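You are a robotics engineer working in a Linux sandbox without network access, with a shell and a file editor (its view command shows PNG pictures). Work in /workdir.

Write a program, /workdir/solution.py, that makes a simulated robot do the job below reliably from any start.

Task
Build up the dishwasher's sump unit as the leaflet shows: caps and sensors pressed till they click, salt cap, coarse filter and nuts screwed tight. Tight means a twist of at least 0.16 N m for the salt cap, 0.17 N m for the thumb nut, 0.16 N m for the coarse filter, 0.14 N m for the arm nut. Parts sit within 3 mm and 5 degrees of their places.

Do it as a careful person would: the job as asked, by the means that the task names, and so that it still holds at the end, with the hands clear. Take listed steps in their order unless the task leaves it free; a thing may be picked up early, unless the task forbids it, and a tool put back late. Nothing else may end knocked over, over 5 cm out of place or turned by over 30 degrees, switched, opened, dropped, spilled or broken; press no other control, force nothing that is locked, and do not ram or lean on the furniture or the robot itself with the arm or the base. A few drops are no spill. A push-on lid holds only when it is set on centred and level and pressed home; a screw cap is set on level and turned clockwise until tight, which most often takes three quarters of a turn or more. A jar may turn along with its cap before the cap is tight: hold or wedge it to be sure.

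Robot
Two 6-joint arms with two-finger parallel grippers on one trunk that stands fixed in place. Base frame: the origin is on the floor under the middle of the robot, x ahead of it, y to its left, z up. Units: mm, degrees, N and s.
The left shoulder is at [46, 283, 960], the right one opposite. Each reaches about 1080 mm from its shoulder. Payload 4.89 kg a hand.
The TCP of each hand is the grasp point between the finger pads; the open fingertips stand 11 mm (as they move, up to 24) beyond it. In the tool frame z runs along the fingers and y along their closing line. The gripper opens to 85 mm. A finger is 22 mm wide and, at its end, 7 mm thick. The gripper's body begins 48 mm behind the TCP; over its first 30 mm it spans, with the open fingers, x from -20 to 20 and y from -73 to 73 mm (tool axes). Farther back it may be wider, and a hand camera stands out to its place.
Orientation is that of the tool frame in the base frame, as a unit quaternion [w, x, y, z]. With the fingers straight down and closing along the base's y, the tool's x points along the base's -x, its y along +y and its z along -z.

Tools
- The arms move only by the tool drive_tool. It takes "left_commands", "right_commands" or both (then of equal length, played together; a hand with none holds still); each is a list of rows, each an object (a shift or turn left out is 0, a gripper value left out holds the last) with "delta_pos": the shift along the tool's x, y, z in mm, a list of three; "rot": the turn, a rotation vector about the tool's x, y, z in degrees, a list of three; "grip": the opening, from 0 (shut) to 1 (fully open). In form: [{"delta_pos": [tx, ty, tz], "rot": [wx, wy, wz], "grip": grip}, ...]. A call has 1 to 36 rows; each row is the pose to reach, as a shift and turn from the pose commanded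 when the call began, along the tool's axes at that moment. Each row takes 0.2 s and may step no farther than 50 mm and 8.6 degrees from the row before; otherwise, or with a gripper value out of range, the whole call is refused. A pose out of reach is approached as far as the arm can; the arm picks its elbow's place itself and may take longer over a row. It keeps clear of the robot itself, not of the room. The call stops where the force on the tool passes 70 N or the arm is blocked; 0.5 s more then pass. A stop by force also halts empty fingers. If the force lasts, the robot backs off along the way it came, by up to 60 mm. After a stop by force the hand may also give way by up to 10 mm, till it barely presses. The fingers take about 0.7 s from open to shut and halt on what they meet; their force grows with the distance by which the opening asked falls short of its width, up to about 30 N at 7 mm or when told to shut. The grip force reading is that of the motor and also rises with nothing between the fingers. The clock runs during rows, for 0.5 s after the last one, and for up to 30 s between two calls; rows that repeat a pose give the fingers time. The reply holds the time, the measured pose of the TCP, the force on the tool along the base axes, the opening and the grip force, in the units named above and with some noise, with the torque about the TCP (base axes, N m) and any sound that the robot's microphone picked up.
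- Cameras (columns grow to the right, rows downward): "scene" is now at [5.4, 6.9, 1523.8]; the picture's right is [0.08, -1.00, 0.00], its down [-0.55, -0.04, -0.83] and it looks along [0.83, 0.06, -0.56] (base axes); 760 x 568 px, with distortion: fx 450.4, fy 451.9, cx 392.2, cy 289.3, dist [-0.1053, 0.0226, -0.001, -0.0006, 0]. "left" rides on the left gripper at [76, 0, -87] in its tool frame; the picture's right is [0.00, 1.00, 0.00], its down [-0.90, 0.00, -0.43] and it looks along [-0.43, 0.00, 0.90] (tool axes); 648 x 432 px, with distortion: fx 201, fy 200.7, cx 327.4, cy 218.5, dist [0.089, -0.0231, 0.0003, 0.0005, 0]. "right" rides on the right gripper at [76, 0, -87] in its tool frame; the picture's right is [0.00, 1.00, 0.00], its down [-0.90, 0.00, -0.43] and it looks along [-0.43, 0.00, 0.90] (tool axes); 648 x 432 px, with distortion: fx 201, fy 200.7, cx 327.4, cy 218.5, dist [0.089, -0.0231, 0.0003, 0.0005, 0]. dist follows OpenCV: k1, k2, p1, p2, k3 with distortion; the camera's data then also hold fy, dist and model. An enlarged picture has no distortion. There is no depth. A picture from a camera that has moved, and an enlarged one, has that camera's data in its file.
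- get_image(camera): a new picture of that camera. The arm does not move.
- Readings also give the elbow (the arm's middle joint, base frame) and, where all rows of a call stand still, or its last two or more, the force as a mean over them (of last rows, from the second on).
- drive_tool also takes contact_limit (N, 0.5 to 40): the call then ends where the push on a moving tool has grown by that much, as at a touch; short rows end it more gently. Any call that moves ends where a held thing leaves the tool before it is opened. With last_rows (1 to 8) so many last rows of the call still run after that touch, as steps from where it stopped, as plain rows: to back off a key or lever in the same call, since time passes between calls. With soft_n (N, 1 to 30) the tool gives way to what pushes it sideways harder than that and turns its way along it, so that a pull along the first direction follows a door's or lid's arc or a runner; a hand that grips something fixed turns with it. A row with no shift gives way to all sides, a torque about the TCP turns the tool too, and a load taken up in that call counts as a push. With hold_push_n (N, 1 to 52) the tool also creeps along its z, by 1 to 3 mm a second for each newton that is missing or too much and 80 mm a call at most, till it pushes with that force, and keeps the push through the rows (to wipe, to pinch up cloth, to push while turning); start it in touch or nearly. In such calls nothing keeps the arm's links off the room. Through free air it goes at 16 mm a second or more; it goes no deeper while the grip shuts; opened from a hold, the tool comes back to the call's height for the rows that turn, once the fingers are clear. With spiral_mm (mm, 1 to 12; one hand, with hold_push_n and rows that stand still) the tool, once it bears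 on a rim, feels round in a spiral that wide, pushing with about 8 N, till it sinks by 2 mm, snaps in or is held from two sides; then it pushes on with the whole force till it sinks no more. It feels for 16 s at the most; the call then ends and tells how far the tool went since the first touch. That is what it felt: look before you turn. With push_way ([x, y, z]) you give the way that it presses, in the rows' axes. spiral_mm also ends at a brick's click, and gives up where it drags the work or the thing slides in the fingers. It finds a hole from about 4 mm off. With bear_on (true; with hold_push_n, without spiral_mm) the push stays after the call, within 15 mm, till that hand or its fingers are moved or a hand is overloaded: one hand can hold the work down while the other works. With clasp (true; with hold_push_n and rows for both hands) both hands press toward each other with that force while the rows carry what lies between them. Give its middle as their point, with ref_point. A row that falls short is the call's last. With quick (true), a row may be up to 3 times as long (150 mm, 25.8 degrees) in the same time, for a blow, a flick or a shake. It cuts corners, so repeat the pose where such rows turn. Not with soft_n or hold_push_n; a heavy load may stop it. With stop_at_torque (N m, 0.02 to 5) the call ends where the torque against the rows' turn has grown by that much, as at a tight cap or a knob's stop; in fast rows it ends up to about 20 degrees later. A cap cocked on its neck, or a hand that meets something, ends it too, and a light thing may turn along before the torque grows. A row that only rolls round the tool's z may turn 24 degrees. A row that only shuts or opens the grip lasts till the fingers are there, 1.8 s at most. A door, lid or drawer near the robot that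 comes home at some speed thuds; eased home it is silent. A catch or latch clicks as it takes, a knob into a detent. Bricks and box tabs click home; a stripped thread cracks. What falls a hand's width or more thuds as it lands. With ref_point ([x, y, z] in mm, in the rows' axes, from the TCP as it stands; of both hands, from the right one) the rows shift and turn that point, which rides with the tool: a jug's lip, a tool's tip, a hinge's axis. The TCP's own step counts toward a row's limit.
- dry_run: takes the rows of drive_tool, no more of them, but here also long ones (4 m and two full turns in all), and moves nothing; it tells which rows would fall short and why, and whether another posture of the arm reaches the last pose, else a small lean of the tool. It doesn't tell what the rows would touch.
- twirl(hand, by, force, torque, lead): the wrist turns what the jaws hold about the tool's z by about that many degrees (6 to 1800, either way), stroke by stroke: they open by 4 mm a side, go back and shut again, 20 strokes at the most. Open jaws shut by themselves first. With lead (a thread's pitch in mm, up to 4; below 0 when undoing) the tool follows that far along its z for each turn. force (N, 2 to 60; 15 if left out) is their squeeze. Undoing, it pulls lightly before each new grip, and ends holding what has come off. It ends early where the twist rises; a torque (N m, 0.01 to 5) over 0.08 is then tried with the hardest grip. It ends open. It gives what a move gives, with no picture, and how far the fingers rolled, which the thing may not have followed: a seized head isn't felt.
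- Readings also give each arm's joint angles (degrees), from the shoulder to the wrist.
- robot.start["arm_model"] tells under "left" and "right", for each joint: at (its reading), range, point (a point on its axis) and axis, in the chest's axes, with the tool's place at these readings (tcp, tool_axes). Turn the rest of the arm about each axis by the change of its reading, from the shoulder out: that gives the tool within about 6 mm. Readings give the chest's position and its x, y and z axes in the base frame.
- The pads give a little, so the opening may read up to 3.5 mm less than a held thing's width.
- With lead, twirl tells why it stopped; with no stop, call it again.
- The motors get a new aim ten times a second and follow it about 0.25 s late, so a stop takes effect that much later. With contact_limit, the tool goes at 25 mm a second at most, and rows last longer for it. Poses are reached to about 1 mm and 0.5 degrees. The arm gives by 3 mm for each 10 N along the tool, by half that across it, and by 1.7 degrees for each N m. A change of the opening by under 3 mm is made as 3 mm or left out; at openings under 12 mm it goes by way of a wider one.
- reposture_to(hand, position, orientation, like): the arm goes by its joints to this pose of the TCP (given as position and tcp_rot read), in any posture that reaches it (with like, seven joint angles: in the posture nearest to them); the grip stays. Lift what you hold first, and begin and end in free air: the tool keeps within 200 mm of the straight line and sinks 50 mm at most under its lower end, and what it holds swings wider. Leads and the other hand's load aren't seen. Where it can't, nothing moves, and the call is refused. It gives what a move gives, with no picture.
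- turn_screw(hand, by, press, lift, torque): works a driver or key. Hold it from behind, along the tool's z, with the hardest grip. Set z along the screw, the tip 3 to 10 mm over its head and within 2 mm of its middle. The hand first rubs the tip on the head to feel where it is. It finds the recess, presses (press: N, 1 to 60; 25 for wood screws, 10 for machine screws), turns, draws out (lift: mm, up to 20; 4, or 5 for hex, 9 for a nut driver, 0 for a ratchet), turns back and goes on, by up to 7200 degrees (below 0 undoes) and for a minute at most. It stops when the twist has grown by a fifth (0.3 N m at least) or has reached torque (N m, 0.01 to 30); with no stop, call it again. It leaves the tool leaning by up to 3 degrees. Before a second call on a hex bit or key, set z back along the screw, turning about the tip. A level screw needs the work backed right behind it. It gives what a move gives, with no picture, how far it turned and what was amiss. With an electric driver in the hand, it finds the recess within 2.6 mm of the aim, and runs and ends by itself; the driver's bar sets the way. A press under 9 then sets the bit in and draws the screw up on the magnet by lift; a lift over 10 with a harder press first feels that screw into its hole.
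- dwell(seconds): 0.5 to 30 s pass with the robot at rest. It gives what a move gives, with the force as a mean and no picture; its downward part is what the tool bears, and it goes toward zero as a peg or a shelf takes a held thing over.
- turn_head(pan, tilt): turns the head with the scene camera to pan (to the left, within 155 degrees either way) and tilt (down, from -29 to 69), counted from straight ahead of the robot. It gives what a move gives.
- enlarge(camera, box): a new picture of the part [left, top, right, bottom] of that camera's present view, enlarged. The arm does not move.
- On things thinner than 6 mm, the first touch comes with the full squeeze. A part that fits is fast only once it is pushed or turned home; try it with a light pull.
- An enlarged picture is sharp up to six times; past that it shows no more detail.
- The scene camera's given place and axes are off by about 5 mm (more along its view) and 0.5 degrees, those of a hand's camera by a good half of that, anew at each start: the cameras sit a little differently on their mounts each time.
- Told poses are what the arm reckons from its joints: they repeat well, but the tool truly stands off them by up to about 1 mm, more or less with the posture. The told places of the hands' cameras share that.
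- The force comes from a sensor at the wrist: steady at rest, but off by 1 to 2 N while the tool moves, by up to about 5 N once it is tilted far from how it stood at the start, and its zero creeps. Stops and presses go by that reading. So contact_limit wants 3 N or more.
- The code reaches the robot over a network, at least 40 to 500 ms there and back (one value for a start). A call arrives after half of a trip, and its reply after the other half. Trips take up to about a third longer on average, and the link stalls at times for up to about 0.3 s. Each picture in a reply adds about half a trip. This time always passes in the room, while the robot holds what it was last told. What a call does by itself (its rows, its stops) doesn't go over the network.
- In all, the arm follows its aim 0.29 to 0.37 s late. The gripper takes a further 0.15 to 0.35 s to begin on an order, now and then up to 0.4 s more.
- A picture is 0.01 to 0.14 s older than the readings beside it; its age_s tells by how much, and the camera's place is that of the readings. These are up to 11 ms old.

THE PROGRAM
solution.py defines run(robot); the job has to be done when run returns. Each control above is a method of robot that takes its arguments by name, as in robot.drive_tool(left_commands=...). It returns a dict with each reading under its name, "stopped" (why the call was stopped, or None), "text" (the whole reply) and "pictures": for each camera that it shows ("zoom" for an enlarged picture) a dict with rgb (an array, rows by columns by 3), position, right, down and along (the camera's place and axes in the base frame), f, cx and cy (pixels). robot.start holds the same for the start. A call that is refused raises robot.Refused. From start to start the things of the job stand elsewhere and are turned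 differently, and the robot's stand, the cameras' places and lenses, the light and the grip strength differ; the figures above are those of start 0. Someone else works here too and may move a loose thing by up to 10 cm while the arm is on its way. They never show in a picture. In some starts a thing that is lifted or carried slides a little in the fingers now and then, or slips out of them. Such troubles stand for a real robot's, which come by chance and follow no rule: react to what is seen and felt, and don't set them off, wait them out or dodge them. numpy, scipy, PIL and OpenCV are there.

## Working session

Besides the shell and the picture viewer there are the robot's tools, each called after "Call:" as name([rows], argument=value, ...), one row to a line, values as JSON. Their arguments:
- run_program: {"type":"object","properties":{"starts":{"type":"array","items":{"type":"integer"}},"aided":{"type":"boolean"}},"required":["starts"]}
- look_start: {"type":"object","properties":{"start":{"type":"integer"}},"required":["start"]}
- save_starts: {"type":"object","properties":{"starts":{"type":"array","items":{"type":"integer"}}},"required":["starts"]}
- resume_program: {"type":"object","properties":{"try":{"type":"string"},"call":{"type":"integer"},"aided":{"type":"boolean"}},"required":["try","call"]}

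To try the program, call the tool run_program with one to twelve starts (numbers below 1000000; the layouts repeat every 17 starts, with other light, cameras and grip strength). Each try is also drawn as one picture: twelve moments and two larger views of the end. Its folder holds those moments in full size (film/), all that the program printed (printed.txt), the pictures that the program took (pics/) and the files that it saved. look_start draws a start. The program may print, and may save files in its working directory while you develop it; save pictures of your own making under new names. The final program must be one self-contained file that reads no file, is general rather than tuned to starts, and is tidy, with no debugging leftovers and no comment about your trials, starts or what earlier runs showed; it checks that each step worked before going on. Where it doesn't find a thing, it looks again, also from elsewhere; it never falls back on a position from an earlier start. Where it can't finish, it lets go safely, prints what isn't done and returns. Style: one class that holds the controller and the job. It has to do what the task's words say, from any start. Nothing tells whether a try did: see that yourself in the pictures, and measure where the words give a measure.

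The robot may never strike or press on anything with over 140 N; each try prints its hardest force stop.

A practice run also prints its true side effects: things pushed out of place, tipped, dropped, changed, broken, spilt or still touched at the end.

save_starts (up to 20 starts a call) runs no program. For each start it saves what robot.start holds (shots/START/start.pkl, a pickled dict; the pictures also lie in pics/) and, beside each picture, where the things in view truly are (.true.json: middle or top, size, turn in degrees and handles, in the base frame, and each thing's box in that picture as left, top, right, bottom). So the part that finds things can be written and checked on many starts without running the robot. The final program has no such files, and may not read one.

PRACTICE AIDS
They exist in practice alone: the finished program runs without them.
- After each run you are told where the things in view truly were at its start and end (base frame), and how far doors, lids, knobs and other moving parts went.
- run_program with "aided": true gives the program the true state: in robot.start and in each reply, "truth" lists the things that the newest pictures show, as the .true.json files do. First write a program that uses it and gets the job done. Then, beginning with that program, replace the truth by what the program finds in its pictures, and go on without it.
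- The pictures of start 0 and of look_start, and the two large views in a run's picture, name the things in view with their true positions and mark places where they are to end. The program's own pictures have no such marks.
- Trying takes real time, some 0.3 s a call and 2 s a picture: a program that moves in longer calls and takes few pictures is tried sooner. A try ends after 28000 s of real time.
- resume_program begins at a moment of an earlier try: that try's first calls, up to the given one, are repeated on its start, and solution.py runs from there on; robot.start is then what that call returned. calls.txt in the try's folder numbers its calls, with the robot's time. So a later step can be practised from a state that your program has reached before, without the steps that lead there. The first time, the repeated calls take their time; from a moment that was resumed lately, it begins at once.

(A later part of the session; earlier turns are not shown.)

```bash
cd /workdir && cat src/20_arm.py
```

```text
class SumpBuilder:
    """Drives the two arms, finds the parts with the hand cameras and fits them to the base."""

    def __init__(self, robot):
        self.robot = robot
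        self.state = robot.start
        self.lens = {hand: robot.start['pictures'][hand] for hand in SIDES}
        self.shoulder = {hand: np.add(robot.start['arm_model'][hand]['point'][0], robot.start['chest position'])
                         for hand in SIDES}
        self.mount = {hand: CAMERA for hand in SIDES}
        self.bias = {hand: np.zeros(3) for hand in SIDES}
        self.drift = {hand: np.zeros(3) for hand in SIDES}
        self.aimed = {hand: self.told(hand) for hand in SIDES}
        self.held = {hand: None for hand in SIDES}
        self.sounds = ''
        self.base = None
        self.parts = []

    # ---- Readings and moves

    def call(self, control, **arguments):
        self.state = {**self.state, **getattr(self.robot, control)(**arguments)}
        self.sounds += self.state['text'].lower()
        return self.state

    def told(self, hand):
        w, x, y, z = self.state[hand + '_tcp_rot']
        return frame(self.state[hand + '_position'], Rotation.from_quat([x, y, z, w]).as_rotvec(degrees=True))

    def tool(self, hand):
        """The tool's pose in the frame in which the hand's camera sees things."""
        return frame(self.drift[hand] + self.bias[hand]) @ self.told(hand)

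    def width(self, hand):
        return self.state[hand + '_width']

    def linkage(self, hand, position, along):
        """The outward axis of the wrist, the arm's lateral axis and the forearm's end for a tool position and axis."""
        wrist = position - 242 * along - self.shoulder[hand]
        heading = np.arctan2(wrist[..., 1], wrist[..., 0]) + SIDES[hand] * np.arcsin(
            134 / np.maximum(np.hypot(wrist[..., 0], wrist[..., 1]), 135))
        lateral = np.stack([-np.sin(heading), np.cos(heading), 0 * heading], -1)
        outward = unit(np.cross(along, lateral))
        return outward, lateral, wrist - 100 * outward + SIDES[hand] * 134 * lateral

    def posture(self, hand, poses):
        """How far the arm is stretched at these poses, and the roll of its wrist."""
        outward, _, forearm = self.linkage(hand, poses[..., :3, 3], poses[..., :3, 2])
        roll = np.arctan2(-(outward * poses[..., :3, 1]).sum(-1), -(outward * poses[..., :3, 0]).sum(-1))
        return norm(forearm, axis=-1), np.degrees(roll)

    def reaches(self, hand, poses):
        stretch, roll = self.posture(hand, poses)
        outward, lateral, _ = self.linkage(hand, poses[..., :3, 3], poses[..., :3, 2])
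        return ((stretch < STRETCH) & (abs(roll) < ROLL) & (abs((lateral * poses[..., :3, 2]).sum(-1)) < 0.88)
                & (outward[..., 2] > -0.8))

    def within_reach(self, hand, pose):
        """The pose, drawn toward the shoulder as far as the arm needs."""
        while self.posture(hand, pose)[0] > STRETCH:
            pose = frame(3 * unit((self.shoulder[hand] - pose[:3, 3]) * (1, 1, 0))) @ pose
        return pose

    def leg(self, hand, start, end, step=45):
        """Poses a row apart on a straight line, along which the wrist rolls evenly and so stays in its range."""
        rolls = np.radians(self.posture(hand, np.array([start, end]))[1])
        count = max(1, int(np.ceil(norm(end[:3, 3] - start[:3, 3]) / step)))
        while True:
            share = np.linspace(0, 1, count + 1)[:, None]
            position = start[:3, 3] + share * (end[:3, 3] - start[:3, 3])
            along = unit(start[:3, 2] + share * (end[:3, 2] - start[:3, 2]))
            outward = self.linkage(hand, position, along)[0]
            roll = rolls[0] + share * (rolls[1] - rolls[0])
            across = np.cross(along, outward) * np.sin(roll) - outward * np.cos(roll)
            poses = frame(position)
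            poses[:, :3, :3] = np.stack([across, np.cross(along, across), along], -1)
            if norm(turn_of(inv(poses[:-1]) @ poses[1:]), axis=1).max() < 8.2:
                return list(poses[1:])
            count += 1

    def drive(self, hand, poses, openings=None, **options):
        """Plays the poses as rows and tells why the arm stopped short, if it did."""
        poses = frame(-self.drift[hand] - self.bias[hand]) @ np.array(poses)
        openings = np.broadcast_to(np.nan if openings is None else openings, len(poses))
        while len(poses):
            steps = inv(self.aimed[hand]) @ poses[:36]
            turns = turn_of(steps)
            count = np.argmax(np.append(norm(turns, axis=1) > 170, True))
            rows = [{'delta_pos': step[:3, 3].tolist(), 'rot': turn.tolist()} for step, turn in zip(steps, turns[:count])]
            for row, opening in zip(rows, openings):
                if not np.isnan(opening):
                    row['grip'] = float(np.clip(opening / OPEN, 0, 1))
            stopped = self.call('drive_tool', **{hand + '_commands': rows}, **options)['stopped']
            self.aimed[hand] = self.told(hand) if stopped else poses[count - 1]
            if stopped:
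                return stopped
            poses, openings = poses[count:], openings[count:]
        return None

    def aim(self, hand):
        """The pose that the tool was last told to reach."""
        return frame(self.drift[hand] + self.bias[hand]) @ self.aimed[hand]

    def move(self, hand, goal, step=45, **options):
        return self.drive(hand, self.leg(hand, self.aim(hand), goal, step), **options)

    def shift(self, hand, vector, step=45, **options):
        count = max(1, int(np.ceil(norm(vector) / step)))
        return self.drive(hand, frame(np.outer(np.arange(1, count + 1) / count, vector)) @ self.aim(hand), **options)

    def set_fingers(self, hand, opening):
        return self.drive(hand, [self.aim(hand)], opening)

    # ---- Room for the hands

    @staticmethod
    def fingertip(width):
        """How far the fingertips stand beyond the TCP."""
        return np.sqrt(57.5 ** 2 - (width / 2 - 5.7) ** 2) - 33

    def hand_balls(self, width, opening):
        """The gripper as balls (x, y, z, radius), as wide as `opening` and as long as when shut on `width`."""
        tip, half = self.fingertip(width), opening / 2
        finger = [(x, half + 3.75, tip - z, 3.75) for x in (-7.5, -2.5, 2.5, 7.5) for z in (3.75, 9, 15, 22, 30)]
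        finger += [(x, half + 9.5, tip - z, 4) for x in (-6, 0, 6) for z in (10, 17, 24, 32)]
        finger += [(x, half + y, tip - z, 6) for x in (-13, 0, 13) for y, z in ((6, 45), (15, 46))]
        joint, crank = np.array([half + 25.3, tip - 51]), np.array([min(62, 53.5 + 0.35 * half), -64 - 0.53 * half])
        finger += [(x, *(joint + share * (crank - joint)), 5.2) for x in (-8.5, 0, 8.5) for share in np.linspace(0, 1, 6)]
        finger += [(x, (half + 20) / 2, tip / 2 - 60, 7) for x in (-13, 13)] + [(x, 14, -76, 8) for x in (-13, 13)]
        finger += [(0, 12, -61, 14), (0, 26, -80, 16), (0, 45, -80, 13)]
        finger += [(x, 4, z, 11) for x in (76, 88) for z in (-90, -102)] + [(-42, 8, z, 12) for z in (-89, -108)]
        finger += [(26 * np.cos(a), 26 * np.sin(a), -109, 13) for a in np.radians(np.arange(15, 180, 30))]
        body = [(0, 0, -z, 39) for z in (135, 160, 185)] + [(0, 0, -242, 62), (50, 0, -112, 13), (65, 0, -106, 13)]
        return np.array(finger + [(x, -y, z, r) for x, y, z, r in finger] + body)

    @staticmethod
    def hull(shape, gap=7.0):
        """Points on the rims and corners of a shape."""
        points = []
        for radius, foot, top, _, x, y in shape.tubes:
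            angles = np.linspace(0, 2 * np.pi, max(6, int(2 * np.pi * radius / gap)), endpoint=False)
            points += [(x + radius * np.cos(a), y + radius * np.sin(a), z) for a in angles
                       for z in np.linspace(foot, top, 2 + int((top - foot) / gap / 2)) if top > foot]
        for x0, x1, y0, y1, z0, z1 in shape.boxes:
            points += [(x, y, z) for x in np.linspace(x0, x1, 2 + int((x1 - x0) / gap / 2))
                       for y in np.linspace(y0, y1, 2 + int((y1 - y0) / gap / 2)) for z in (z0, z1)]
        return np.array(points)

    def columns(self, shape, pose):
        """A thing as columns (x, y, half length, half width, radius, top) in the base's frame."""
        pose = inv(self.base) @ pose
        if tilt_of(pose) > 5:
            return [(x, y, 0, 0, 2, z + 1) for x, y, z in placed(pose, self.hull(shape))]
        found = []
        for radius, foot, top, _, x, y in shape.tubes[shape.tubes[:, 2] > shape.tubes[:, 1]]:
            x, y, z = placed(pose, (x, y, top))
            found.append((x, y, 0, 0, radius, z))
        if len(shape.boxes) and shape is not BASE:
            corners = placed(pose, self.hull(SimpleNamespace(tubes=(), boxes=shape.boxes)))
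            found += [(x, y, 0, 0, 3, z) for x, y, z in corners[1::2]]
        return found

    def obstacles(self, without=None):
        """Table, mat, base, the sensors' holders, the strip where the leaflet stands, and the parts."""
        found = [(0, 0, 2000, 2000, 0, TABLE), (-47, 5, 164, 405, 0, MAT), (0, 0, 98, 140, 0, 0),
                 (0, 0, 104, 150, 0, MAT + 6), (5, 185, 0, 0, 12, MAT + 17), (-45, 185, 0, 0, 9, MAT + 22),
                 (360, 0, 200, 480, 0, 60), (380, 0, 200, 480, 0, 190)] + self.columns(BASE, self.base)
        for part in self.parts:
            if part is not without and part.pose is not None:
                found += self.columns(part.kind.shape, part.pose)
        return np.array(found)

    def clearance(self, hand, poses, balls, obstacles, most=8.0):
        """The gap around the hand at each pose. Heights are known best, so a gap below counts 2.5 times."""
        outward, lateral, _ = self.linkage(hand, poses[:, :3, 3], poses[:, :3, 2])
        knuckle = poses[:, :3, 3] - 242 * poses[:, :3, 2] - 100 * outward
        centres = np.concatenate([placed(poses, balls[:, :3]), knuckle[:, None],
                                  (knuckle + SIDES[hand] * 127 * lateral)[:, None]], 1)
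        points = placed(inv(self.base), centres.reshape(-1, 3)).astype(np.float32)
        radii = np.tile(np.append(balls[:, 3], (62, 62)), len(poses)).astype(np.float32)
        order = np.argsort(points[:, 2] - radii)
        (x, y, z), radii = points[order].T.copy(), radii[order]
        lowest, gaps = z - radii, np.full(len(z), most, np.float32)
        for cx, cy, length, breadth, radius, top in obstacles.astype(np.float32):
            count = np.searchsorted(lowest, top + most)
            near = np.flatnonzero(abs(y[:count] - cy) < radii[:count] + (breadth + radius + most))
            aside = np.hypot(np.maximum(abs(x[near] - cx) - length, 0), np.maximum(abs(y[near] - cy) - breadth, 0))
            aside, above = np.maximum(aside - radius, 0), np.maximum(z[near] - top, 0)
            distance = np.hypot(aside, above) + 1e-6
            gaps[near] = np.minimum(gaps[near], (distance - radii[near]) * (1 + 1.5 * (above / distance) ** 4))
        gaps[order] = gaps.copy()
        return gaps.reshape(len(poses), -1).min(1)

    def travel(self, hand, goal, opening=None):
        """Goes up, across and down to the goal, as low as leaves room for the hand and what it holds."""
        start, held = self.aim(hand), self.held[hand]
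        balls = self.hand_balls(30, max(self.width(hand), opening or 0))
        if held:
            points = placed(inv(held.grasp), self.hull(held.part.kind.shape))
            balls = np.vstack([balls, np.column_stack([points, np.full(len(points), 2)])])
        obstacles = self.obstacles(held and held.part) if self.base is not None else None
        for height in min(start[2, 3], goal[2, 3]) + np.arange(0, 320, 20):
            rise, fall = (self.within_reach(hand, frame(UP * max(height - pose[2, 3], 0)) @ pose) for pose in (start, goal))
            across = [self.within_reach(hand, pose) for pose in self.leg(hand, rise, fall, 12)]
            if obstacles is None or self.clearance(hand, np.array([rise] + across), balls, obstacles, 30).min() > 20:
                break
        poses = []
        for first, second in ((start, rise), (rise, fall), (fall, goal)):
            if not np.allclose(first, second):
                poses += [self.within_reach(hand, pose) for pose in self.leg(hand, first, second, 40)] + [second]
        if self.drive(hand, poses or [goal], opening):
            raise RuntimeError('the %s hand was stopped on its way' % hand)

    def park(self, hand):
        goal = frame((480, SIDES[hand] * 470, 1080)) @ DOWN
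        if norm(self.tool(hand)[:3, 3] - goal[:3, 3]) > 30:
            self.travel(hand, goal)
```

```bash
cd /workdir && cat src/30_see.py src/40_plan.py src/50_do.py
```

```text
    # ---- Pictures

    def look(self, hand, point, radius):
        """An enlarged picture of what lies within `radius` of a point."""
        lens = self.lens[hand]
        x, y, depth = placed(inv(self.tool(hand) @ self.mount[hand]), point)
        square = (x * x + y * y) / depth ** 2
        scale = lens['f'] / depth * (1 + lens['dist'][0] * square + lens['dist'][1] * square ** 2)
        size = np.array(lens['rgb'].shape[1::-1], float)
        half = size * np.clip(radius * scale * np.sqrt(1 + square) / size[1], 1 / 12, 0.495)
        middle = np.clip((lens['cx'] + scale * x, lens['cy'] + scale * y), half + 0.1, size - half - 0.1)
        picture = self.call('enlarge', camera=hand, box=np.append(middle - half, middle + half).tolist())['pictures']['zoom']
        axes = Rotation.from_matrix(np.column_stack([picture['right'], picture['down'], picture['along']]))
        tool = frame(picture['position'], axes.as_rotvec(degrees=True)) @ inv(CAMERA)
        self.drift[hand] = tool[:3, 3] - self.told(hand)[:3, 3]
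        tool = frame(self.bias[hand]) @ tool
        return SimpleNamespace(image=cv2.GaussianBlur(picture['rgb'].astype(np.float32), (0, 0), 0.8), hand=hand, tool=tool,
                               camera=tool @ self.mount[hand], f=picture['f'], centre=np.array([picture['cx'], picture['cy']]),
                               width=self.width(hand))

    @staticmethod
    def project(view, points):
        local = (points - view.camera[:3, 3]) @ view.camera[:3, :3]
        depth = np.maximum(local[..., 2], 1)
        return local[..., :2] / depth[..., None] * view.f + view.centre, depth

    @staticmethod
    def hidden(shape, pose, points, eye, skin=0.12):
        """Which points the shape hides from the eye; a `skin` below zero swells the shape."""
        points, eye = placed(inv(pose), points), placed(inv(pose), eye)
        rays = eye - points + 1e-9
        covered = np.zeros(len(points), bool)
        if len(shape.tubes):
            radius, foot, top, bore, x, y = shape.tubes.T
            px, py, pz, (dx, dy, dz) = points[:, :1] - x, points[:, 1:2] - y, points[:, 2:], rays.T[..., None]
            length = dx * dx + dy * dy + 1e-9
            nearest = -(px * dx + py * dy) / length
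            miss = (px * px + py * py) / length - nearest ** 2
            outer = np.sqrt(np.maximum((radius - skin) ** 2 / length - miss, 0))
            inner = np.sqrt(np.maximum((bore + skin) ** 2 / length - miss, 0)) * (bore > 0)
            first, second = (foot + skin - pz) / dz, (top - skin - pz) / dz
            enter = np.maximum(np.maximum(np.minimum(first, second), nearest - outer), 0)
            leave = np.minimum(np.maximum(first, second), nearest + outer)
            covered |= ((top > foot) & (leave > enter) & ((enter < nearest - inner) | (leave > nearest + inner))).any(1)
        if len(shape.boxes):
            first = (shape.boxes[:, 0::2] + skin - points[:, None]) / rays[:, None]
            second = (shape.boxes[:, 1::2] - skin - points[:, None]) / rays[:, None]
            enter, leave = np.minimum(first, second).max(2), np.maximum(first, second).min(2)
            covered |= (np.minimum(leave, 1) > np.maximum(enter, 0)).any(1)
        return covered

    def in_view(self, view, points, others=()):
        """Which points lie in the picture, hidden neither by the fingers nor by other things."""
        tip, half = self.fingertip(view.width), view.width / 2
        finger = ((12.5, half - 0.5, half + 9, tip - 38, tip + 1.5), (15, half + 6, half + 22, tip - 50, tip - 8),
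                  (21, half - 2, 75, -80, tip - 36), (21, 0, 45, -80, -46))
        gripper = solid(boxes=[(-x, x, *sorted((side * y0, side * y1)), z0, z1)
                               for x, y0, y1, z0, z1 in finger for side in (1, -1)])
        pixels, depth = self.project(view, points)
        seen = (depth > 10) & (pixels > 4).all(1) & (pixels < np.array(view.image.shape[1::-1]) - 5).all(1)
        for shape, pose, skin in [(gripper, view.tool, 0)] + [(shape, pose, -1) for shape, pose in others]:
            seen[seen] = ~self.hidden(shape, pose, points[seen], view.camera[:3, 3], skin)
        return seen

    def edges(self, view, shape, pose, others=(), gap=1.5):
        """Points and tangents along the edges of the shape that the picture shows."""
        eye = placed(inv(pose), view.camera[:3, 3])
        points, tangents, lines = [], [], list(shape.lines)
        for radius, foot, top, bore, x, y in shape.tubes:
            rims = [(radius, top)] + [(radius, foot)] * bool(top > foot) + [(bore, top if eye[2] > foot else foot)] * bool(bore)
            for size, z in rims:
                angles = np.linspace(0, 2 * np.pi, int(np.clip(2 * np.pi * size / gap, 16, 72)), endpoint=False)
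                cos, sin = np.cos(angles), np.sin(angles)
                points.append(np.column_stack([x + size * cos, y + size * sin, np.full(len(cos), z)]))
                tangents.append(np.column_stack([-sin, cos, 0 * cos]))
            distance = np.hypot(eye[0] - x, eye[1] - y)
            if distance > radius:
                for angle in np.arctan2(eye[1] - y, eye[0] - x) + np.arccos(radius / distance) * np.array([1, -1]):
                    lines.append(np.array([(x + radius * np.cos(angle), y + radius * np.sin(angle), z) for z in (foot, top)]))
        for box in shape.boxes if not len(shape.lines) else ():
            corners = np.array([(x, y, z) for x in box[:2] for y in box[2:4] for z in box[4:]])
            lines += [corners[[i, i + bit]] for bit in (1, 2, 4) for i in range(8) if not i & bit]
        for start, end in lines:
            count = int(min(norm(end - start) / gap, 40))
            points.append(start + np.outer((np.arange(count) + 0.5) / max(count, 1), end - start))
            tangents.append(np.tile(unit(end - start), (count, 1)))
        points, tangents = placed(pose, np.vstack(points)), np.vstack(tangents) @ pose[:3, :3].T
        seen = ~self.hidden(shape, pose, points, view.camera[:3, 3])
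        seen[seen] = self.in_view(view, points[seen], others)
        return points[seen], tangents[seen]

    def match(self, view, points, tangents, reach):
        """For each edge point: how far off the picture's edge lies, how clear it is, and the way in which that counts."""
        pixels, depth = self.project(view, points)
        along = unit(self.project(view, points + 0.01 * tangents)[0] - pixels)
        across, scale = along[:, ::-1] * (1, -1), view.f / depth
        step, ticks = np.maximum(reach * scale / 12, 0.4)[:, None], np.arange(-13, 14)
        profile = 0
        for side in (-1, 0, 1):
            where = (pixels + side * along * np.maximum(step, 1.5))[:, None] + across[:, None] * (step * ticks)[..., None]
            profile += cv2.remap(view.image, where.astype(np.float32), None, cv2.INTER_LINEAR, borderMode=cv2.BORDER_REPLICATE) / 3
        slope = norm(profile[:, 2:] - profile[:, :-2], axis=2) / np.minimum(2 * step, 3)
        slope /= np.sqrt(profile.mean((1, 2)))[:, None] + 3
        merit = (slope[:, 1:-1] >= slope[:, 2:]) & (slope[:, 1:-1] > slope[:, :-2])
        merit = merit * np.sqrt(slope[:, 1:-1]) * np.exp(-0.5 * (ticks[2:-2] / 7.2) ** 2)
        index, best = np.arange(len(points)), merit.argmax(1)
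        before, peak, after = (slope[index, best + k] for k in range(3))
        found = merit[index, best] > 0
        offsets = ticks[2:-2][best] + found * 0.5 * (before - after) / np.minimum(before - 2 * peak + after, -1e-6)
        ways = np.column_stack([across, -(across * (pixels - view.centre)).sum(1) / view.f]) @ view.camera[:3, :3].T
        return offsets * step[:, 0] / scale, found * peak ** 2 / (peak ** 2 + 0.04), ways

    def fit(self, views, shape, pose, slack, others=(), reaches=(3, 3, 2, 1.5, 1, 1), about=None):
        """Lays the shape's edges on those in the pictures; gives its pose and the share of the edges that were found.

        `slack` tells how far the pose may be off, along and about the axes of the frame `about`."""
        about = frame(placed(pose, (0, 0, shape.tubes[:, 2].max() / 2))) if about is None else about
        first, change, score = pose, np.zeros(6), 0.0
        stiffness = 1 / (np.array(slack) * np.repeat((1, np.pi / 180), 3) + 1e-6) ** 2
        for reach in reaches:
            normal, pull, hits = np.diag(stiffness), -stiffness * change, []
            for view in views:
                points, tangents = self.edges(view, shape, pose, others)
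                if len(points):
                    offsets, weights, ways = self.match(view, points, tangents, reach)
                    hits += list(weights * np.exp(-(offsets / 0.6) ** 2))
                    weights = weights / (1 + (4 * offsets / reach) ** 2) / (0.6 * reach) ** 2
                    rows = np.hstack([ways @ about[:3, :3], np.cross(points - about[:3, 3], ways) @ about[:3, :3]])
                    normal, pull = normal + rows.T @ (rows * weights[:, None]), pull + rows.T @ (offsets * weights)
            change += np.linalg.solve(normal, pull)
            pose = about @ frame(change[:3], np.degrees(change[3:])) @ inv(about) @ first
            score = sum(hits) / (len(hits) + 5)
        return pose, score

    def calibrate(self, hand):
        """Finds how the hand's camera sits on its mount, by fitting the base in pictures from several sides."""
        views = []
        for lean, bearing, back, height in ((0, 0, 90, 150), (0, 65, 70, 110), (25, 0, 20, 110), (0, -65, 70, 110)):
            spot = self.base[:3, 3] + (-back, SIDES[hand] * 20, height)
            pose = frame(spot, (0, 0, bearing - SIDES[hand] * 15)) @ frame(turn=(0, -lean, 0)) @ DOWN
            self.travel(hand, self.within_reach(hand, pose))
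            views += [self.look(hand, placed(self.base, point), 75) for point in ((0, 75, 0), (10, -65, 0))]
        base, change = self.base, np.zeros(12)
        stiffness = 1 / np.array([10, 10, 3, 0.003, 0.003, 0.05, 3, 3, 3, 0.007, 0.007, 0.007]) ** 2
        for reach in (8, 6, 6, 5, 4, 3, 3, 2, 2, 1.5, 1.5, 1, 1, 1):
            normal, pull = np.diag(stiffness), -stiffness * change
            for view in views:
                view.camera = view.tool @ self.mount[hand]
                points, tangents = self.edges(view, BASE, base)
                if len(points):
                    offsets, weights, ways = self.match(view, points, tangents, reach)
                    weights = weights / (1 + (4 * offsets / reach) ** 2) / (0.6 * reach) ** 2
                    axes = view.camera[:3, :3]
                    rows = np.hstack([ways, np.cross(points - base[:3, 3], ways),
                                      -ways @ axes, -np.cross(points - view.camera[:3, 3], ways) @ axes])
                    normal, pull = normal + rows.T @ (rows * weights[:, None]), pull + rows.T @ (offsets * weights)
            change += np.linalg.solve(normal, pull)
            base = frame(self.base[:3, 3] + change[:3], np.degrees(change[3:6])) @ frame(turn=turn_of(self.base))
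            self.mount[hand] = CAMERA @ frame(change[6:9], np.degrees(change[9:]))
        return base, self.fit(views, BASE, base, np.zeros(6), reaches=(1,))[1]

    # ---- Grasps

    def grasps(self, grip, leans):
        """All ways to take a grip, as tool poses in the part's frame, indexed by lean, depth and bearing."""
        depths = grip.depth * np.array([1, 0.65, 0.3])
        return (frame(grip.point, np.outer(BEARINGS, UP)) @ frame(turn=np.outer(leans, (0, -1, 0)))[:, None, None]
                @ DOWN @ frame(np.outer(depths - self.fingertip(grip.width), UP))[:, None])

    def room(self, hand, poses, width, play, obstacles, rise):
        """The gap around the open hand at each pose; far below zero where it can't come down from `rise` above."""
        flat = poses.reshape(-1, 4, 4)
        usable = self.reaches(hand, flat) & self.reaches(hand, frame(UP * rise) @ flat) & (flat[:, 2, 2] < -0.3)
        gaps = np.full(len(flat), -99.0)
        if usable.any():
            gaps[usable] = self.clearance(hand, flat[usable], self.hand_balls(width, width + play), obstacles)
        return gaps.reshape(poses.shape[:-2])

    def plan(self, part, grip, goal, keyed, rise, leans=np.arange(-70, 71, 10)):
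        """The best hand and grasp for bringing a part to the goal, which may be turned about its axis unless `keyed`."""
        grasps, obstacles, best = self.grasps(grip, leans), self.obstacles(part), None
        takes, puts = part.pose @ grasps, goal @ grasps
        for hand, play in ((hand, play) for hand in SIDES for play in (10, 5)):
            merits = []
            for poses, height in ((takes, 50), (puts, rise)):
                gaps = self.room(hand, poses, grip.width, play, obstacles, height)
                stretch, roll = self.posture(hand, poses)
                merits.append(np.where(gaps > 2.5, np.minimum(gaps, 6) + 0.6 * (play - 10), -99) - abs(roll) / 400
                              - np.maximum(stretch - 770, 0) / 50 - (180 - tilt_of(poses)) / 40)
            if grip.key is not None:
                merits[0][..., BEARINGS % 180 != grip.key] = -99
            count = len(BEARINGS)
            turns = [0, count // 2] if keyed else range(count)
            total = np.stack([merits[0] + np.roll(merits[1], -turn, 2) for turn in turns], -1)
            total -= (np.where(leans > 0, leans / 25, -leans / 100)[:, None] + np.array([0, 1, 2.5]))[..., None, None]
            lean, depth, bearing, turn = np.unravel_index(total.argmax(), total.shape)
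            if total.max() > (best.merit if best else -50):
                grasp = grasps[lean, depth, bearing]
                best = SimpleNamespace(hand=hand, part=part, grip=grip, grasp=grasp, merit=total.max(), lean=leans[lean],
                                       opening=grip.width + play,
                                       goal=puts[lean, depth, (bearing + turns[turn]) % count] @ inv(grasp))
        return best

    def plan_strokes(self, part, seat, leans=np.arange(-40, 41, 5)):
        """The hand, grasp and range of bearings that give the longest strokes for screwing a part down to its seat."""
        grip, best = part.kind.grips[0], None
        grasps, obstacles = self.grasps(grip, leans), self.obstacles(part)
        poses = frame(seat[:3, 3]) @ grasps
        for hand in SIDES:
            free = self.room(hand, poses, grip.width, 8, obstacles, 30) > 2.5
            rolls = self.posture(hand, poses)[1]
            for lean, depth, start in zip(*np.nonzero(free)):
                steps = (start - np.arange(len(BEARINGS))) % len(BEARINGS)
                going = free[lean, depth, steps[1:]] & (abs(np.diff(rolls[lean, depth, steps])) < 90)
                stroke = 10 * np.argmin(np.append(going, False))
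                merit = min(stroke, 200) - abs(leans[lean]) - 25 * depth - abs(rolls[lean, depth, start] + stroke / 2) / 20
                if stroke >= 30 and merit > (best.merit if best else -999):
                    best = SimpleNamespace(hand=hand, grasp=grasps[lean, depth, 0], start=BEARINGS[start], stroke=stroke,
                                           merit=merit, lean=leans[lean])
        return best

    # ---- Taking and setting down

    def look_at(self, hand, kind, pose, margin=12):
        points = placed(pose, self.hull(kind.shape))
        middle = (points.min(0) + points.max(0)) / 2
        return self.look(hand, middle, min(norm(points - middle, axis=1).max(), 75) + margin)

    def around(self, part, pose):
        """The shapes and poses of whatever may hide a part that stands at this pose."""
        others = [(other.kind.shape, other.pose) for other in self.parts if other is not part and other.pose is not None
                  and norm(other.pose[:3, 3] - pose[:3, 3]) < 160]
        return others + [(BASE, self.base)]

    def take(self, plan):
        hand, part, kind = plan.hand, plan.part, plan.part.kind
        self.travel(hand, frame(UP * 50) @ part.pose @ plan.grasp, plan.opening)
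        view = self.look_at(hand, kind, part.pose)
        spin = 5 if part.name in KEYED or plan.grip.key is not None else 0
        part.pose, score = self.fit([view], kind.shape, part.pose, (3, 3, 0.05, 0, 0, spin), self.around(part, part.pose))
        goal = part.pose @ plan.grasp
        self.move(hand, frame(UP * 14) @ goal, contact_limit=8)
        self.move(hand, goal, step=4, contact_limit=6)
        self.set_fingers(hand, 0)
        plan.grasp = inv(part.pose) @ self.tool(hand)
        plan.grasp = plan.grasp @ frame((0, placed(inv(plan.grasp), plan.grip.point)[1], 0))
        self.held[hand] = plan
        self.in_hand(plan)
        if self.shift(hand, UP * 45, step=15):
            raise RuntimeError('lost')

    def in_hand(self, plan):
        """Looks how the part lies in the fingers."""
        kind = plan.part.kind
        view = self.look_at(plan.hand, kind, self.tool(plan.hand) @ inv(plan.grasp), 5)
        pose = view.tool @ inv(plan.grasp)
        about = frame(placed(pose, plan.grip.point), turn_of(pose))
        about = about @ frame(turn=UP * yaw_of(inv(about) @ view.tool @ DOWN))
        spin = 2 if plan.part.name in KEYED else 0
        self.fit([view], kind.shape, pose, (2, 0.5, 2, 0.5, 5, spin), about=about)
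        pose, score = self.fit([view], kind.shape, pose, (2, 0.5, 0.1, 0.2, 0.3, spin), about=about)
        plan.grasp = inv(pose) @ view.tool
        return view

    def hover(self, plan, rise):
        """Holds the part over its place and finds that place in a picture taken from there."""
        hand, part = plan.hand, plan.part
        self.travel(hand, frame(UP * rise) @ plan.goal @ plan.grasp)
        self.in_hand(plan)
        view = self.look(hand, plan.goal[:3, 3], 80)
        others = self.around(part, plan.goal)[:-1] + [(part.kind.shape, view.tool @ inv(plan.grasp))]
        about = frame(plan.goal[:3, 3])
        base, score = self.fit([view], BASE, self.base, (3, 3, 0.5, 0.1, 0.1, 1), others, about=about, reaches=(8, 6, 4, 3, 2, 1.5, 1, 1))
        change = frame(base[:3, 3], UP * yaw_of(base)) @ inv(self.base)
        plan.goal, self.base = base @ inv(self.base) @ plan.goal, change @ self.base
        for other in self.parts:
            if other.done:
                other.pose = change @ other.pose

    def foot(self, plan):
        """Where the held part stands, seen from its goal."""
        return (self.tool(plan.hand) @ inv(plan.grasp))[:3, 3] - plan.goal[:3, 3]
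```

```bash
cd /workdir && cat dev/devbase.py dev/exp2.py dev/mock.py dev/lg.sh dev/sub.py; ls runs
```

```text
import os, pickle, time, re, traceback
np.set_printoptions(suppress=True, precision=2, linewidth=200)
START = int(re.search(r'start(\d+)', os.getcwd()).group(1)) if 'start' in os.getcwd() else -1
def overlay(self, view, items, scale=1.5):
    im = cv2.resize(view.rgb[:, :, ::-1], None, fx=scale, fy=scale, interpolation=cv2.INTER_CUBIC)
    for shape, pose, others in items:
        for u in self.project(view, self.edges(view, shape, pose, others)[0])[0]:
            cv2.circle(im, tuple((((u + .5) * scale - .5) * 16).astype(int)), 20, (255, 0, 255), -1, cv2.LINE_AA, 4)
    return im
def shape_name(shape):
    return 'base' if shape is BASE else next((n for n, k in KINDS.items() if k.shape is shape), 'other')
class DevBase(SumpBuilder):
    ncall = 0; nview = 0; quiet = False; truth = None
    def log(self, *a):
        with open('log.txt', 'a') as f: print(*a, file=f)
    def call(self, control, **k):
        t = time.time(); r = super().call(control, **k); self.ncall += 1
        if r.get('truth'): self.truth = r['truth']
        if control not in ('enlarge', 'get_image'):
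            h = k.get('hand') or ('left' if 'left_commands' in k else 'right')
            n = len(k.get(h + '_commands', ()))
            opts = {a: (round(b, 2) if isinstance(b, float) else b) for a, b in k.items() if 'commands' not in a and a not in ('push_way', 'hand', 'ref_point')}
            extra = [l for l in r['text'].split('\n') if not re.match(r'(time|left_|right_|chest|head pan|ok$|done$|\w+ joints allow)', l) and l.strip()]
            foot = self.foot(self.held[h]) if self.held[h] else ''
            self.log(f"#{self.ncall} t{r['time']:.0f} {time.time()-t:.1f}s {h[0]} {control[:5]}{n} {opts or ''} p{np.array(r[h+'_position'])} F{r[h+'_wrist_force']} T{r[h+'_ft_torque']} w{r[h+'_width']}/{r[h+'_grip_force']} {foot}", ' | '.join(extra)[:400])
        return r
    def drive(self, hand, *a, **k):
        r = super().drive(hand, *a, **k); d = inv(self.aimed[hand]) @ self.told(hand)
        with open('err.txt', 'a') as f: print(self.ncall, hand, int(bool(r)), *(self.told(hand)[:3,3]-self.aimed[hand][:3,3]).round(2), *turn_of(d).round(2), *self.state[hand+'_wrist_force'], file=f)
        return r
    def look(self, hand, point, radius):
        v = super().look(hand, point, radius); v.rgb = self.state['pictures']['zoom']['rgb']; self.nview += 1; v.n = self.nview; v.fits = []
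        self.save_view(v); return v
    def save_view(self, v):
        os.makedirs('v', exist_ok=True)
        d = {k: x for k, x in vars(v).items() if k not in ('image', 'rgb')}; d['truth'] = self.state.get('truth'); d['base'] = self.base
        d['parts'] = [(p.name, p.pose) for p in self.parts]
        pickle.dump(d, open(f'v/{v.n:03d}.pkl', 'wb'))
        if not os.path.exists(f'v/{v.n:03d}.png'): cv2.imwrite(f'v/{v.n:03d}.png', v.rgb[:, :, ::-1])
    def fit(self, views, shape, pose, slack, others=(), **k):
        new, score = super().fit(views, shape, pose, slack, others, **k)
        if not self.quiet:
            about = k.get('about'); about = frame(pose[:3, 3]) if about is None else about
            d = inv(about) @ new @ inv(pose) @ about
            self.log(f'   fit {shape_name(shape)} v{[v.n for v in views]} d{d[:3,3]} r{turn_of(d)} score {score:.2f} at {(inv(self.base)@new)[:3,3] if self.base is not None else new[:3,3]}')
            v = views[-1]; v.fits.append((shape_name(shape), new)); self.save_view(v)
            cv2.imwrite(f'v/o{v.n:03d}.jpg', overlay(self, v, [(shape, new, others)]))
        return new, score
    def from_truth(self):
        T = self.robot.start['truth']; self.parts = []
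        arm = next(t for t in T if t['name'] == 'spray arm')
        self.base = frame((arm['centre'][0] + 155, arm['centre'][1], 808))
        for t in T:
            if t['name'] in KINDS:
                yaw = t['yaw'] + (90 if t['name'] != 'coarse filter' else 0)
                self.parts.append(SimpleNamespace(name=t['name'], kind=KINDS[t['name']], pose=frame((*t['centre'][:2], 748), (0, 0, yaw)), done=False))
class Dev(DevBase):
    def setup(self):
        self.from_truth()
        self.parts.append(SimpleNamespace(name='arm nut', kind=KINDS['arm nut'], pose=frame((706, 412, 748)), done=False))
        self.park('right'); b, s = self.calibrate('left'); self.base = frame(b[:3,3], UP*yaw_of(b))
        self.park('left'); b, s = self.calibrate('right'); self.bias['right'] = self.base[:3,3]-b[:3,3]
        for p in self.parts: p.pose[2,3] = self.base[2,3]+MAT
    def extra_views(self, hand, part):
        for yaw in (50, -50):
            top = part.kind.shape.tubes[:,2].max()
            self.travel(hand, self.within_reach(hand, frame(part.pose[:3,3]+UP*(top+60), UP*yaw) @ DOWN), 85)
            v = self.look_at(hand, part.kind, part.pose, 10)
            part.pose, _ = self.fit([v], part.kind.shape, part.pose, (10,10,0,0,0,0), reaches=(6,5,3,2,1))
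    def trial(self, i):
        name, x, y, z = STEPS[i]; self.log('=====', name)
        part = next(p for p in self.parts if p.name == name and not p.done); kind = part.kind
        rise = kind.entry + 10
        if name == 'spray arm':
            plan = self.plan(part, kind.grips[1], frame((-18,0,0)) @ part.pose, True, 45); self.extra_views(plan.hand, part)
            self.take(plan); self.move(plan.hand, frame(UP*5) @ plan.goal @ plan.grasp); self.shift(plan.hand, -UP*8, 2, contact_limit=4)
            part.pose = self.tool(plan.hand) @ inv(plan.grasp); self.set_fingers(plan.hand, plan.opening); self.held[plan.hand] = None; self.shift(plan.hand, UP*40)
        for attempt in range(3):
            plan = self.plan(part, kind.grips[0], self.base @ frame((x, y, z)), name in KEYED, rise)
            self.log('plan', plan.hand, plan.lean, plan.merit, plan.grasp[:3,3]); hand = plan.hand
            self.park('left' if hand == 'right' else 'right')
            if name in ('arm nut', 'coarse filter', 'steel screen'): self.extra_views(hand, part)
            try:
                self.take(plan); self.hover(plan, rise); break
            except RuntimeError as e:
                self.log('LOST', e); self.held[hand] = None; self.shift(hand, UP*40); self.set_fingers(hand, 85); r = self.call('get_image', camera='scene')
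                t = min((t for t in r['truth'] if t['name'] == name), key=lambda t: norm(np.array(t['centre'])-self.tool(hand)[:3,3])); self.log(t)
                part.pose = frame((*t['centre'][:2], t['foot_top_z'][0]), (0,0,t['yaw'] + (90 if name != 'coarse filter' else 0)))
        self.move(hand, frame(UP*(rise-7)) @ plan.goal @ plan.grasp)
        def down(limit, to=-4):
            for k in range(5):
                f = self.foot(plan); v = np.array([0,0,max(to-f[2], -16)])
                if k == 0: v[:2] = -f[:2]
                if self.shift(hand, v, step=2, contact_limit=limit) or self.foot(plan)[2] < to+1: break
        down(4); down(8)
        if kind.fixing == 'screw': self.screw_trial(plan)
        else: part.pose = self.tool(hand) @ inv(plan.grasp)
        hand = plan.hand; part.done = True
        self.set_fingers(hand, plan.opening); self.held[hand] = None
        self.shift(hand, UP*40, step=15)
        v = self.look_at(hand, kind, part.pose)
        part.pose, _ = self.fit([v], kind.shape, part.pose, (1,1,3,0,0,0), self.around(part, part.pose))
    def screw_trial(self, plan):
        part, kind = plan.part, plan.part.kind; grip = kind.grips[0]
        sp = self.plan_strokes(part, plan.goal); self.log('strokes', sp.hand, sp.lean, sp.start, sp.stroke)
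        hand = plan.hand; part.pose = self.tool(hand) @ inv(plan.grasp); h = self.foot(plan)[2]; spot = np.append(part.pose[:2,3], plan.goal[2,3])
        def helix(start, angle, step, load):
            a = np.linspace(0, angle, 1+int(np.ceil(angle/step)))[1:]; c = start
            return frame(spot + np.outer(-a/360*kind.pitch - load, UP), np.outer(-a, UP)) @ frame(-spot) @ c
        self.drive(hand, helix(self.aim(hand), 30, 6, 1), stop_at_torque=.12); total = 30; bar = yaw_of(part.pose) - 30
        self.set_fingers(hand, grip.width+8); self.held[hand] = None; self.shift(hand, UP*30)
        if sp.hand != hand: self.park(hand)
        hand = plan.hand = sp.hand; plan.grasp = sp.grasp; at = None
        for n in range(40):
            b = sp.start if grip.key is None else sp.start - (sp.start - bar) % 180
            stroke = min(sp.stroke - (sp.start - b), 180 if grip.key is not None else 160)
            h_now = max(h - total/360*kind.pitch, -1)
            pose = lambda b: frame(spot + UP*h_now, UP*b) @ sp.grasp
            if at is None:
                self.travel(hand, frame(UP*30) @ pose(b), grip.width+8); self.move(hand, pose(b), 10); self.set_fingers(hand, 0)
            else:
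                if grip.key is not None:
                    self.set_fingers(hand, grip.width+8); self.shift(hand, UP*25); self.move(hand, frame(UP*25) @ pose(b)); self.move(hand, pose(b), 10); self.set_fingers(hand, 0)
                else:
                    back = [pose(a) for a in np.linspace(at, b, 1+int(np.ceil((b-at)/20)))[1:]]
                    rows = [self.aim(hand)] + back + [back[-1]]*2
                    self.drive(hand, rows, [grip.width+8]*(len(rows)-1)+[0], quick=True)
            start = self.tool(hand)
            stopped = self.drive(hand, helix(self.aim(hand), stroke, 8, .7), stop_at_torque=.12)
            got = -yaw_of(self.tool(hand) @ inv(start)); got += 360*(got < -20); total += got; at = b - got; bar = at
            self.log('   total', round(total), 'dz', round((self.tool(hand)-start)[2,3],2))
            if stopped: break
        self.held[hand] = plan; part.pose = frame(spot + UP*max(h - total/360*kind.pitch, 0), UP*bar)
        for k in range(16):
            rows = helix(self.aim(hand), 3, 3, 0)
            self.drive(hand, [rows[0]]*3)
            if 'crack' in self.state['text']: break
def run(robot):
    d = Dev(robot)
    try:
        d.setup()
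        for i in {11:[6], 28:[8,14,15,16], 45:[8,10], 62:[11,12,13]}[START]: d.trial(i)
    except Exception:
        d.log(traceback.format_exc())
import sys,os,json,pickle,copy
sys.path.insert(0,'/workdir')
start=int(sys.argv[1]); d=f'/tmp/mock/000_start{start}'; os.system(f'rm -rf {d}'); os.makedirs(d); os.chdir(d)
import solution as S
from solution import np,frame,Rotation,norm,inv,turn_of
class Mock:
    class Refused(Exception): pass
    def __init__(s):
        s.start=pickle.load(open(f'/workdir/shots/{start%17}/start.pkl','rb')); s.start['truth']=json.load(open(f'/workdir/shots/{start%17}/pics/000_scene.true.json'))['things']
        s.st=dict(s.start); s.T={}
        for h in S.SIDES:
            w,x,y,z=s.st[h+'_tcp_rot']; s.T[h]=frame(s.st[h+'_position'],Rotation.from_quat([x,y,z,w]).as_rotvec(degrees=True))
    def out(s,dt=1):
        s.st=dict(s.st,time=s.st['time']+dt,text='twist',stopped=None)
        for h,T in s.T.items():
            q=Rotation.from_matrix(T[:3,:3]).as_quat(); s.st[h+'_position']=T[:3,3].round(1).tolist(); s.st[h+'_tcp_rot']=q[[3,0,1,2]].round(3).tolist()
        return s.st
    def drive_tool(s,**k):
        for h in S.SIDES:
            rows=k.get(h+'_commands')
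            if rows is None: continue
            json.dumps(k); assert 1<=len(rows)<=36; last=np.eye(4); n=len(rows)
            for i,r in enumerate(rows):
                P=frame(r.get('delta_pos',(0,0,0)),r.get('rot',(0,0,0))); D=inv(last)@P
                assert norm(D[:3,3])<=50 and norm(turn_of(D))<=(25.8 if k.get('quick') else 24 if norm(turn_of(D)[:2])<1e-3 else 8.6),(i,D[:3,3],turn_of(D)); last=P
                if 'grip' in r: s.st[h+'_width']=max(r['grip']*85,20)
            s.T[h]=s.T[h]@last
        return s.out(n*.2+.9)
    def twirl(s,**k): return s.out()
    def dwell(s,**k): return s.out()
    def enlarge(s,camera,box):
        assert box[0]>=0 and box[1]>=0 and box[2]<=648 and box[3]<=432; C=s.T[camera]@S.CAMERA; z=648/(box[2]-box[0])
        s.out(.5); r=dict(text='',stopped=None); r['pictures']={'zoom':dict(rgb=np.zeros((436,648,3),np.uint8),position=C[:3,3],right=C[:3,0],down=C[:3,1],along=C[:3,2],f=201*z,cx=(327-box[0])*z,cy=(218-box[1])*z)}; return r
m=Mock(); S.run(m); t=open('log.txt').read(); print(start,'sim time',m.st['time'],t[t.find('Traceback'):][-500:] if 'Traceback' in t else 'ok')
#!/bin/bash
# compact log: lg.sh run [grep]
sed -e 's/stopped in row \([0-9]*\) ([a-z]* hand): the force on the tool changed by as much as was asked; the commanded pose now lies on the row.s line, as far along as the tool got/TOUCH\1/' -e "s/'contact_limit'/cl/; s/'hold_push_n'/push/; s/'stop_at_torque'/st/; s/ \+/ /g; s/ [0-9.]*s \([lr]\) / \1 /" /workdir/runs/$1/log.txt
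def sub(f,a,b,n=1):
    f='/workdir/'+f; s=open(f).read(); assert a in s,('missing',f,a[:80]); assert n==0 or s.count(a)==n,('count',s.count(a),a[:80]); open(f,'w').write(s.replace(a,b))
002_start0
003_start9
004_start0
006_start0
006_start11
006_start12
006_start9
007_start11
008_start11
008_start28
008_start45
008_start62
009_start11
009_start28
009_start45
009_start62
010_start11
011_start28
011_start45
011_start62
012_start11
012_start28
012_start45
012_start62
```

View /workdir/start0/pics/000_scene.png

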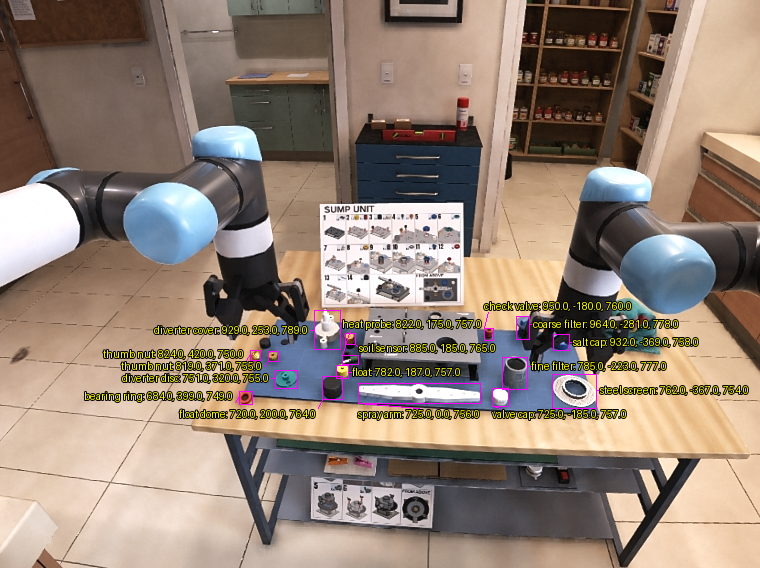

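```bash
cd /workdir && for r in 012_start28 012_start62; do echo == $r; awk '{d=sqrt($4*$4+$5*$5+$6*$6); r=sqrt($7*$7+$8*$8+$9*$9); if (d>2||r>2) print}' runs/$r/err.txt | head -20; done
```

```text
== 012_start28
42 left 0 0.01 0.12 4.43 0.11 -0.0 -0.0 1.1 1.8 7.3
69 right 0 -0.53 -22.82 20.18 -0.26 0.09 74.13 -0.2 0.0 0.3
71 right 0 -0.21 -23.03 19.61 -0.26 0.09 74.23 0.2 -0.1 0.8
72 right 0 -0.01 -22.93 20.01 -0.26 0.09 74.23 0.0 0.2 1.1
73 right 0 -0.01 -22.93 20.01 -0.26 0.09 74.23 -0.3 0.5 0.8
75 right 0 -0.21 -23.03 19.61 -0.26 0.09 74.23 -0.1 0.0 -0.3
76 right 0 13.88 1.18 20.07 -0.3 0.09 74.08 0.1 0.4 0.6
77 right 0 13.88 1.28 20.27 -0.3 0.09 74.08 -0.6 0.6 1.2
78 right 0 13.88 1.28 20.17 -0.3 0.09 74.08 -0.4 0.4 1.1
79 right 0 14.68 0.68 5.17 -0.3 0.09 74.08 -0.9 0.3 0.7
80 right 0 -58.04 567.57 -139.91 -0.12 0.24 57.39 -0.3 -0.3 0.2
83 left 0 -0.54 -0.59 11.2 0.02 0.28 -0.16 0.4 -0.2 -0.1
84 left 0 -0.54 -0.59 25.3 0.02 0.28 -0.16 0.2 -0.4 0.0
85 left 0 -0.54 -0.59 25.3 0.02 0.28 -0.16 0.1 -0.1 -0.1
87 left 0 0.16 -0.59 25.4 0.15 0.18 -0.29 0.2 -0.5 -0.1
88 left 0 0.27 0.64 23.7 0.22 0.12 -0.19 0.1 -0.3 0.1
91 left 0 -0.06 0.42 24.66 0.2 0.11 -0.16 0.2 -0.4 0.6
92 left 0 0.14 0.72 24.06 0.2 0.11 -0.16 -0.2 0.2 0.4
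93 left 0 -0.06 0.72 24.26 0.2 0.11 -0.16 0.0 -0.1 0.2
94 left 0 -0.26 0.42 23.56 0.2 0.11 -0.16 0.0 -0.3 0.2
== 012_start62
62 right 0 0.27 0.07 3.75 0.0 0.0 0.0 -1.5 -1.1 7.5
63 right 0 0.27 0.07 7.4 -0.07 -0.25 -0.0 -0.7 0.8 12.2
64 right 0 0.37 -0.03 10.36 -0.05 -0.36 0.11 -2.4 0.8 18.2
65 right 0 0.37 -0.03 13.21 -0.05 -0.36 0.11 -3.6 -1.0 23.1
66 right 0 0.47 -0.03 15.96 -0.04 -0.47 0.11 -5.1 -1.5 28.4
67 right 0 1.57 0.07 14.76 -0.15 -0.49 0.11 0.1 -0.4 0.3
101 right 0 -0.07 -0.15 -0.1 0.03 -0.01 -2.72 -3.1 4.2 0.5
102 right 0 0.03 -0.37 -0.17 0.5 -0.05 -5.36 -3.0 7.8 0.8
103 right 0 0.03 -0.5 -0.13 0.64 -0.17 -8.36 -2.3 10.3 0.8
104 right 0 0.13 -0.62 -0.1 0.87 -0.16 -11.36 -2.4 12.7 0.8
105 right 0 0.23 -1.05 0.03 1.34 -0.26 -13.99 -5.8 14.5 0.9
106 right 0 0.32 -1.27 -0.03 1.69 -0.28 -16.99 -5.1 16.4 0.7
107 right 0 0.32 -1.4 -0.0 1.81 -0.32 -20.02 -4.6 19.3 0.7
108 right 0 0.51 -2.12 0.03 2.39 -0.48 -22.65 -4.1 19.6 0.3
109 right 0 1.1 -4.34 -0.03 2.27 -0.43 -25.65 -6.4 16.9 0.4
110 right 0 1.19 -4.87 0.3 2.27 -0.49 -28.65 -4.8 17.3 0.2
111 right 0 1.78 -7.69 0.23 2.72 -0.81 -31.29 -5.8 16.3 0.5
112 right 0 1.78 -7.59 0.33 2.49 -0.8 -31.43 -0.5 0.4 0.5
113 right 0 5.08 -15.29 1.33 2.26 -0.67 -30.6 -0.3 -0.1 0.4
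```

```bash
cd /workdir && ls runs/012_start28/ runs/012_start28/v | head -100; cat shots/0/pics/000_scene.true.json | head -c 1500
```

```text
runs/012_start28/:
calls.txt
err.txt
film
film.png
log.txt
pics
printed.txt
solution.py
v

runs/012_start28/v:
001.pkl
001.png
002.pkl
002.png
003.pkl
003.png
004.pkl
004.png
005.pkl
005.png
006.pkl
006.png
007.pkl
007.png
008.pkl
008.png
009.pkl
009.png
010.pkl
010.png
011.pkl
011.png
012.pkl
012.png
013.pkl
013.png
014.pkl
014.png
015.pkl
015.png
016.pkl
016.png
017.pkl
017.png
018.pkl
018.png
019.pkl
019.png
020.pkl
020.png
021.pkl
021.png
022.pkl
022.png
023.pkl
023.png
024.pkl
024.png
025.pkl
025.png
026.pkl
026.png
027.pkl
027.png
028.pkl
028.png
029.pkl
029.png
030.pkl
030.png
031.pkl
031.png
032.pkl
032.png
033.pkl
033.png
034.pkl
034.png
035.pkl
035.png
036.pkl
036.png
037.pkl
037.png
038.pkl
038.png
039.pkl
039.png
040.pkl
040.png
041.pkl
041.png
042.pkl
042.png
o008.jpg
o016.jpg
o017.jpg
o018.jpg
{"time_s": 0.0, "things": [{"name": "check valve", "centre": [950.0, -180.0, 760.0], "size": [20.0, 20.0, 25.0], "yaw": -40.0, "tilt": 0, "foot_top_z": [748.0, 773.0], "box": [484, 328, 493, 340]}, {"name": "float", "centre": [782.0, 187.0, 757.0], "size": [28.0, 28.0, 19.0], "yaw": -90.0, "tilt": 0, "foot_top_z": [748.0, 767.0], "box": [336, 365, 348, 378]}, {"name": "diverter disc", "centre": [751.0, 320.0, 755.0], "size": [52.0, 52.0, 15.0], "yaw": 35.0, "tilt": 0, "foot_top_z": [748.0, 763.0], "box": [275, 370, 297, 388]}, {"name": "diverter cover", "centre": [929.0, 253.0, 789.0], "size": [66.0, 118.0, 82.0], "yaw": -90.0, "tilt": 0, "foot_top_z": [748.0, 830.0], "box": [314, 310, 340, 349]}, {"name": "fine filter", "centre": [785.0, -223.0, 777.0], "size": [50.0, 50.0, 59.0], "yaw": -10.0, "tilt": 0, "foot_top_z": [748.0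, 807.0], "box": [502, 357, 527, 389]}, {"name": "steel screen", "centre": [762.0, -367.0, 754.0], "size": [100.0, 100.0, 13.0], "yaw": 17.0, "tilt": 0, "foot_top_z": [748.0, 761.0], "box": [552, 374, 596, 408]}, {"name": "bearing ring", "centre": [684.0, 399.0, 749.0], "size": [30.0, 30.0, 8.0], "yaw": -21.0, "tilt": 19, "foot_top_z": [739.0, 759.0], "box": [239, 391, 252, 404]}, {"name": "spray arm", "centre": [725.0, 0.0, 756.0], "size": [280.0, 44.0, 16.0], "yaw": -90.0, "tilt": 0, "foot_top_z": [748.0, 763.0], "box": [358, 383, 480, 403]}, {"name": "valve cap", "centre": [725.0, -185.0, 757.0], "size": [35.0, 35.0, 19.0], "yaw": -90.0, "tilt": 0, "f
```

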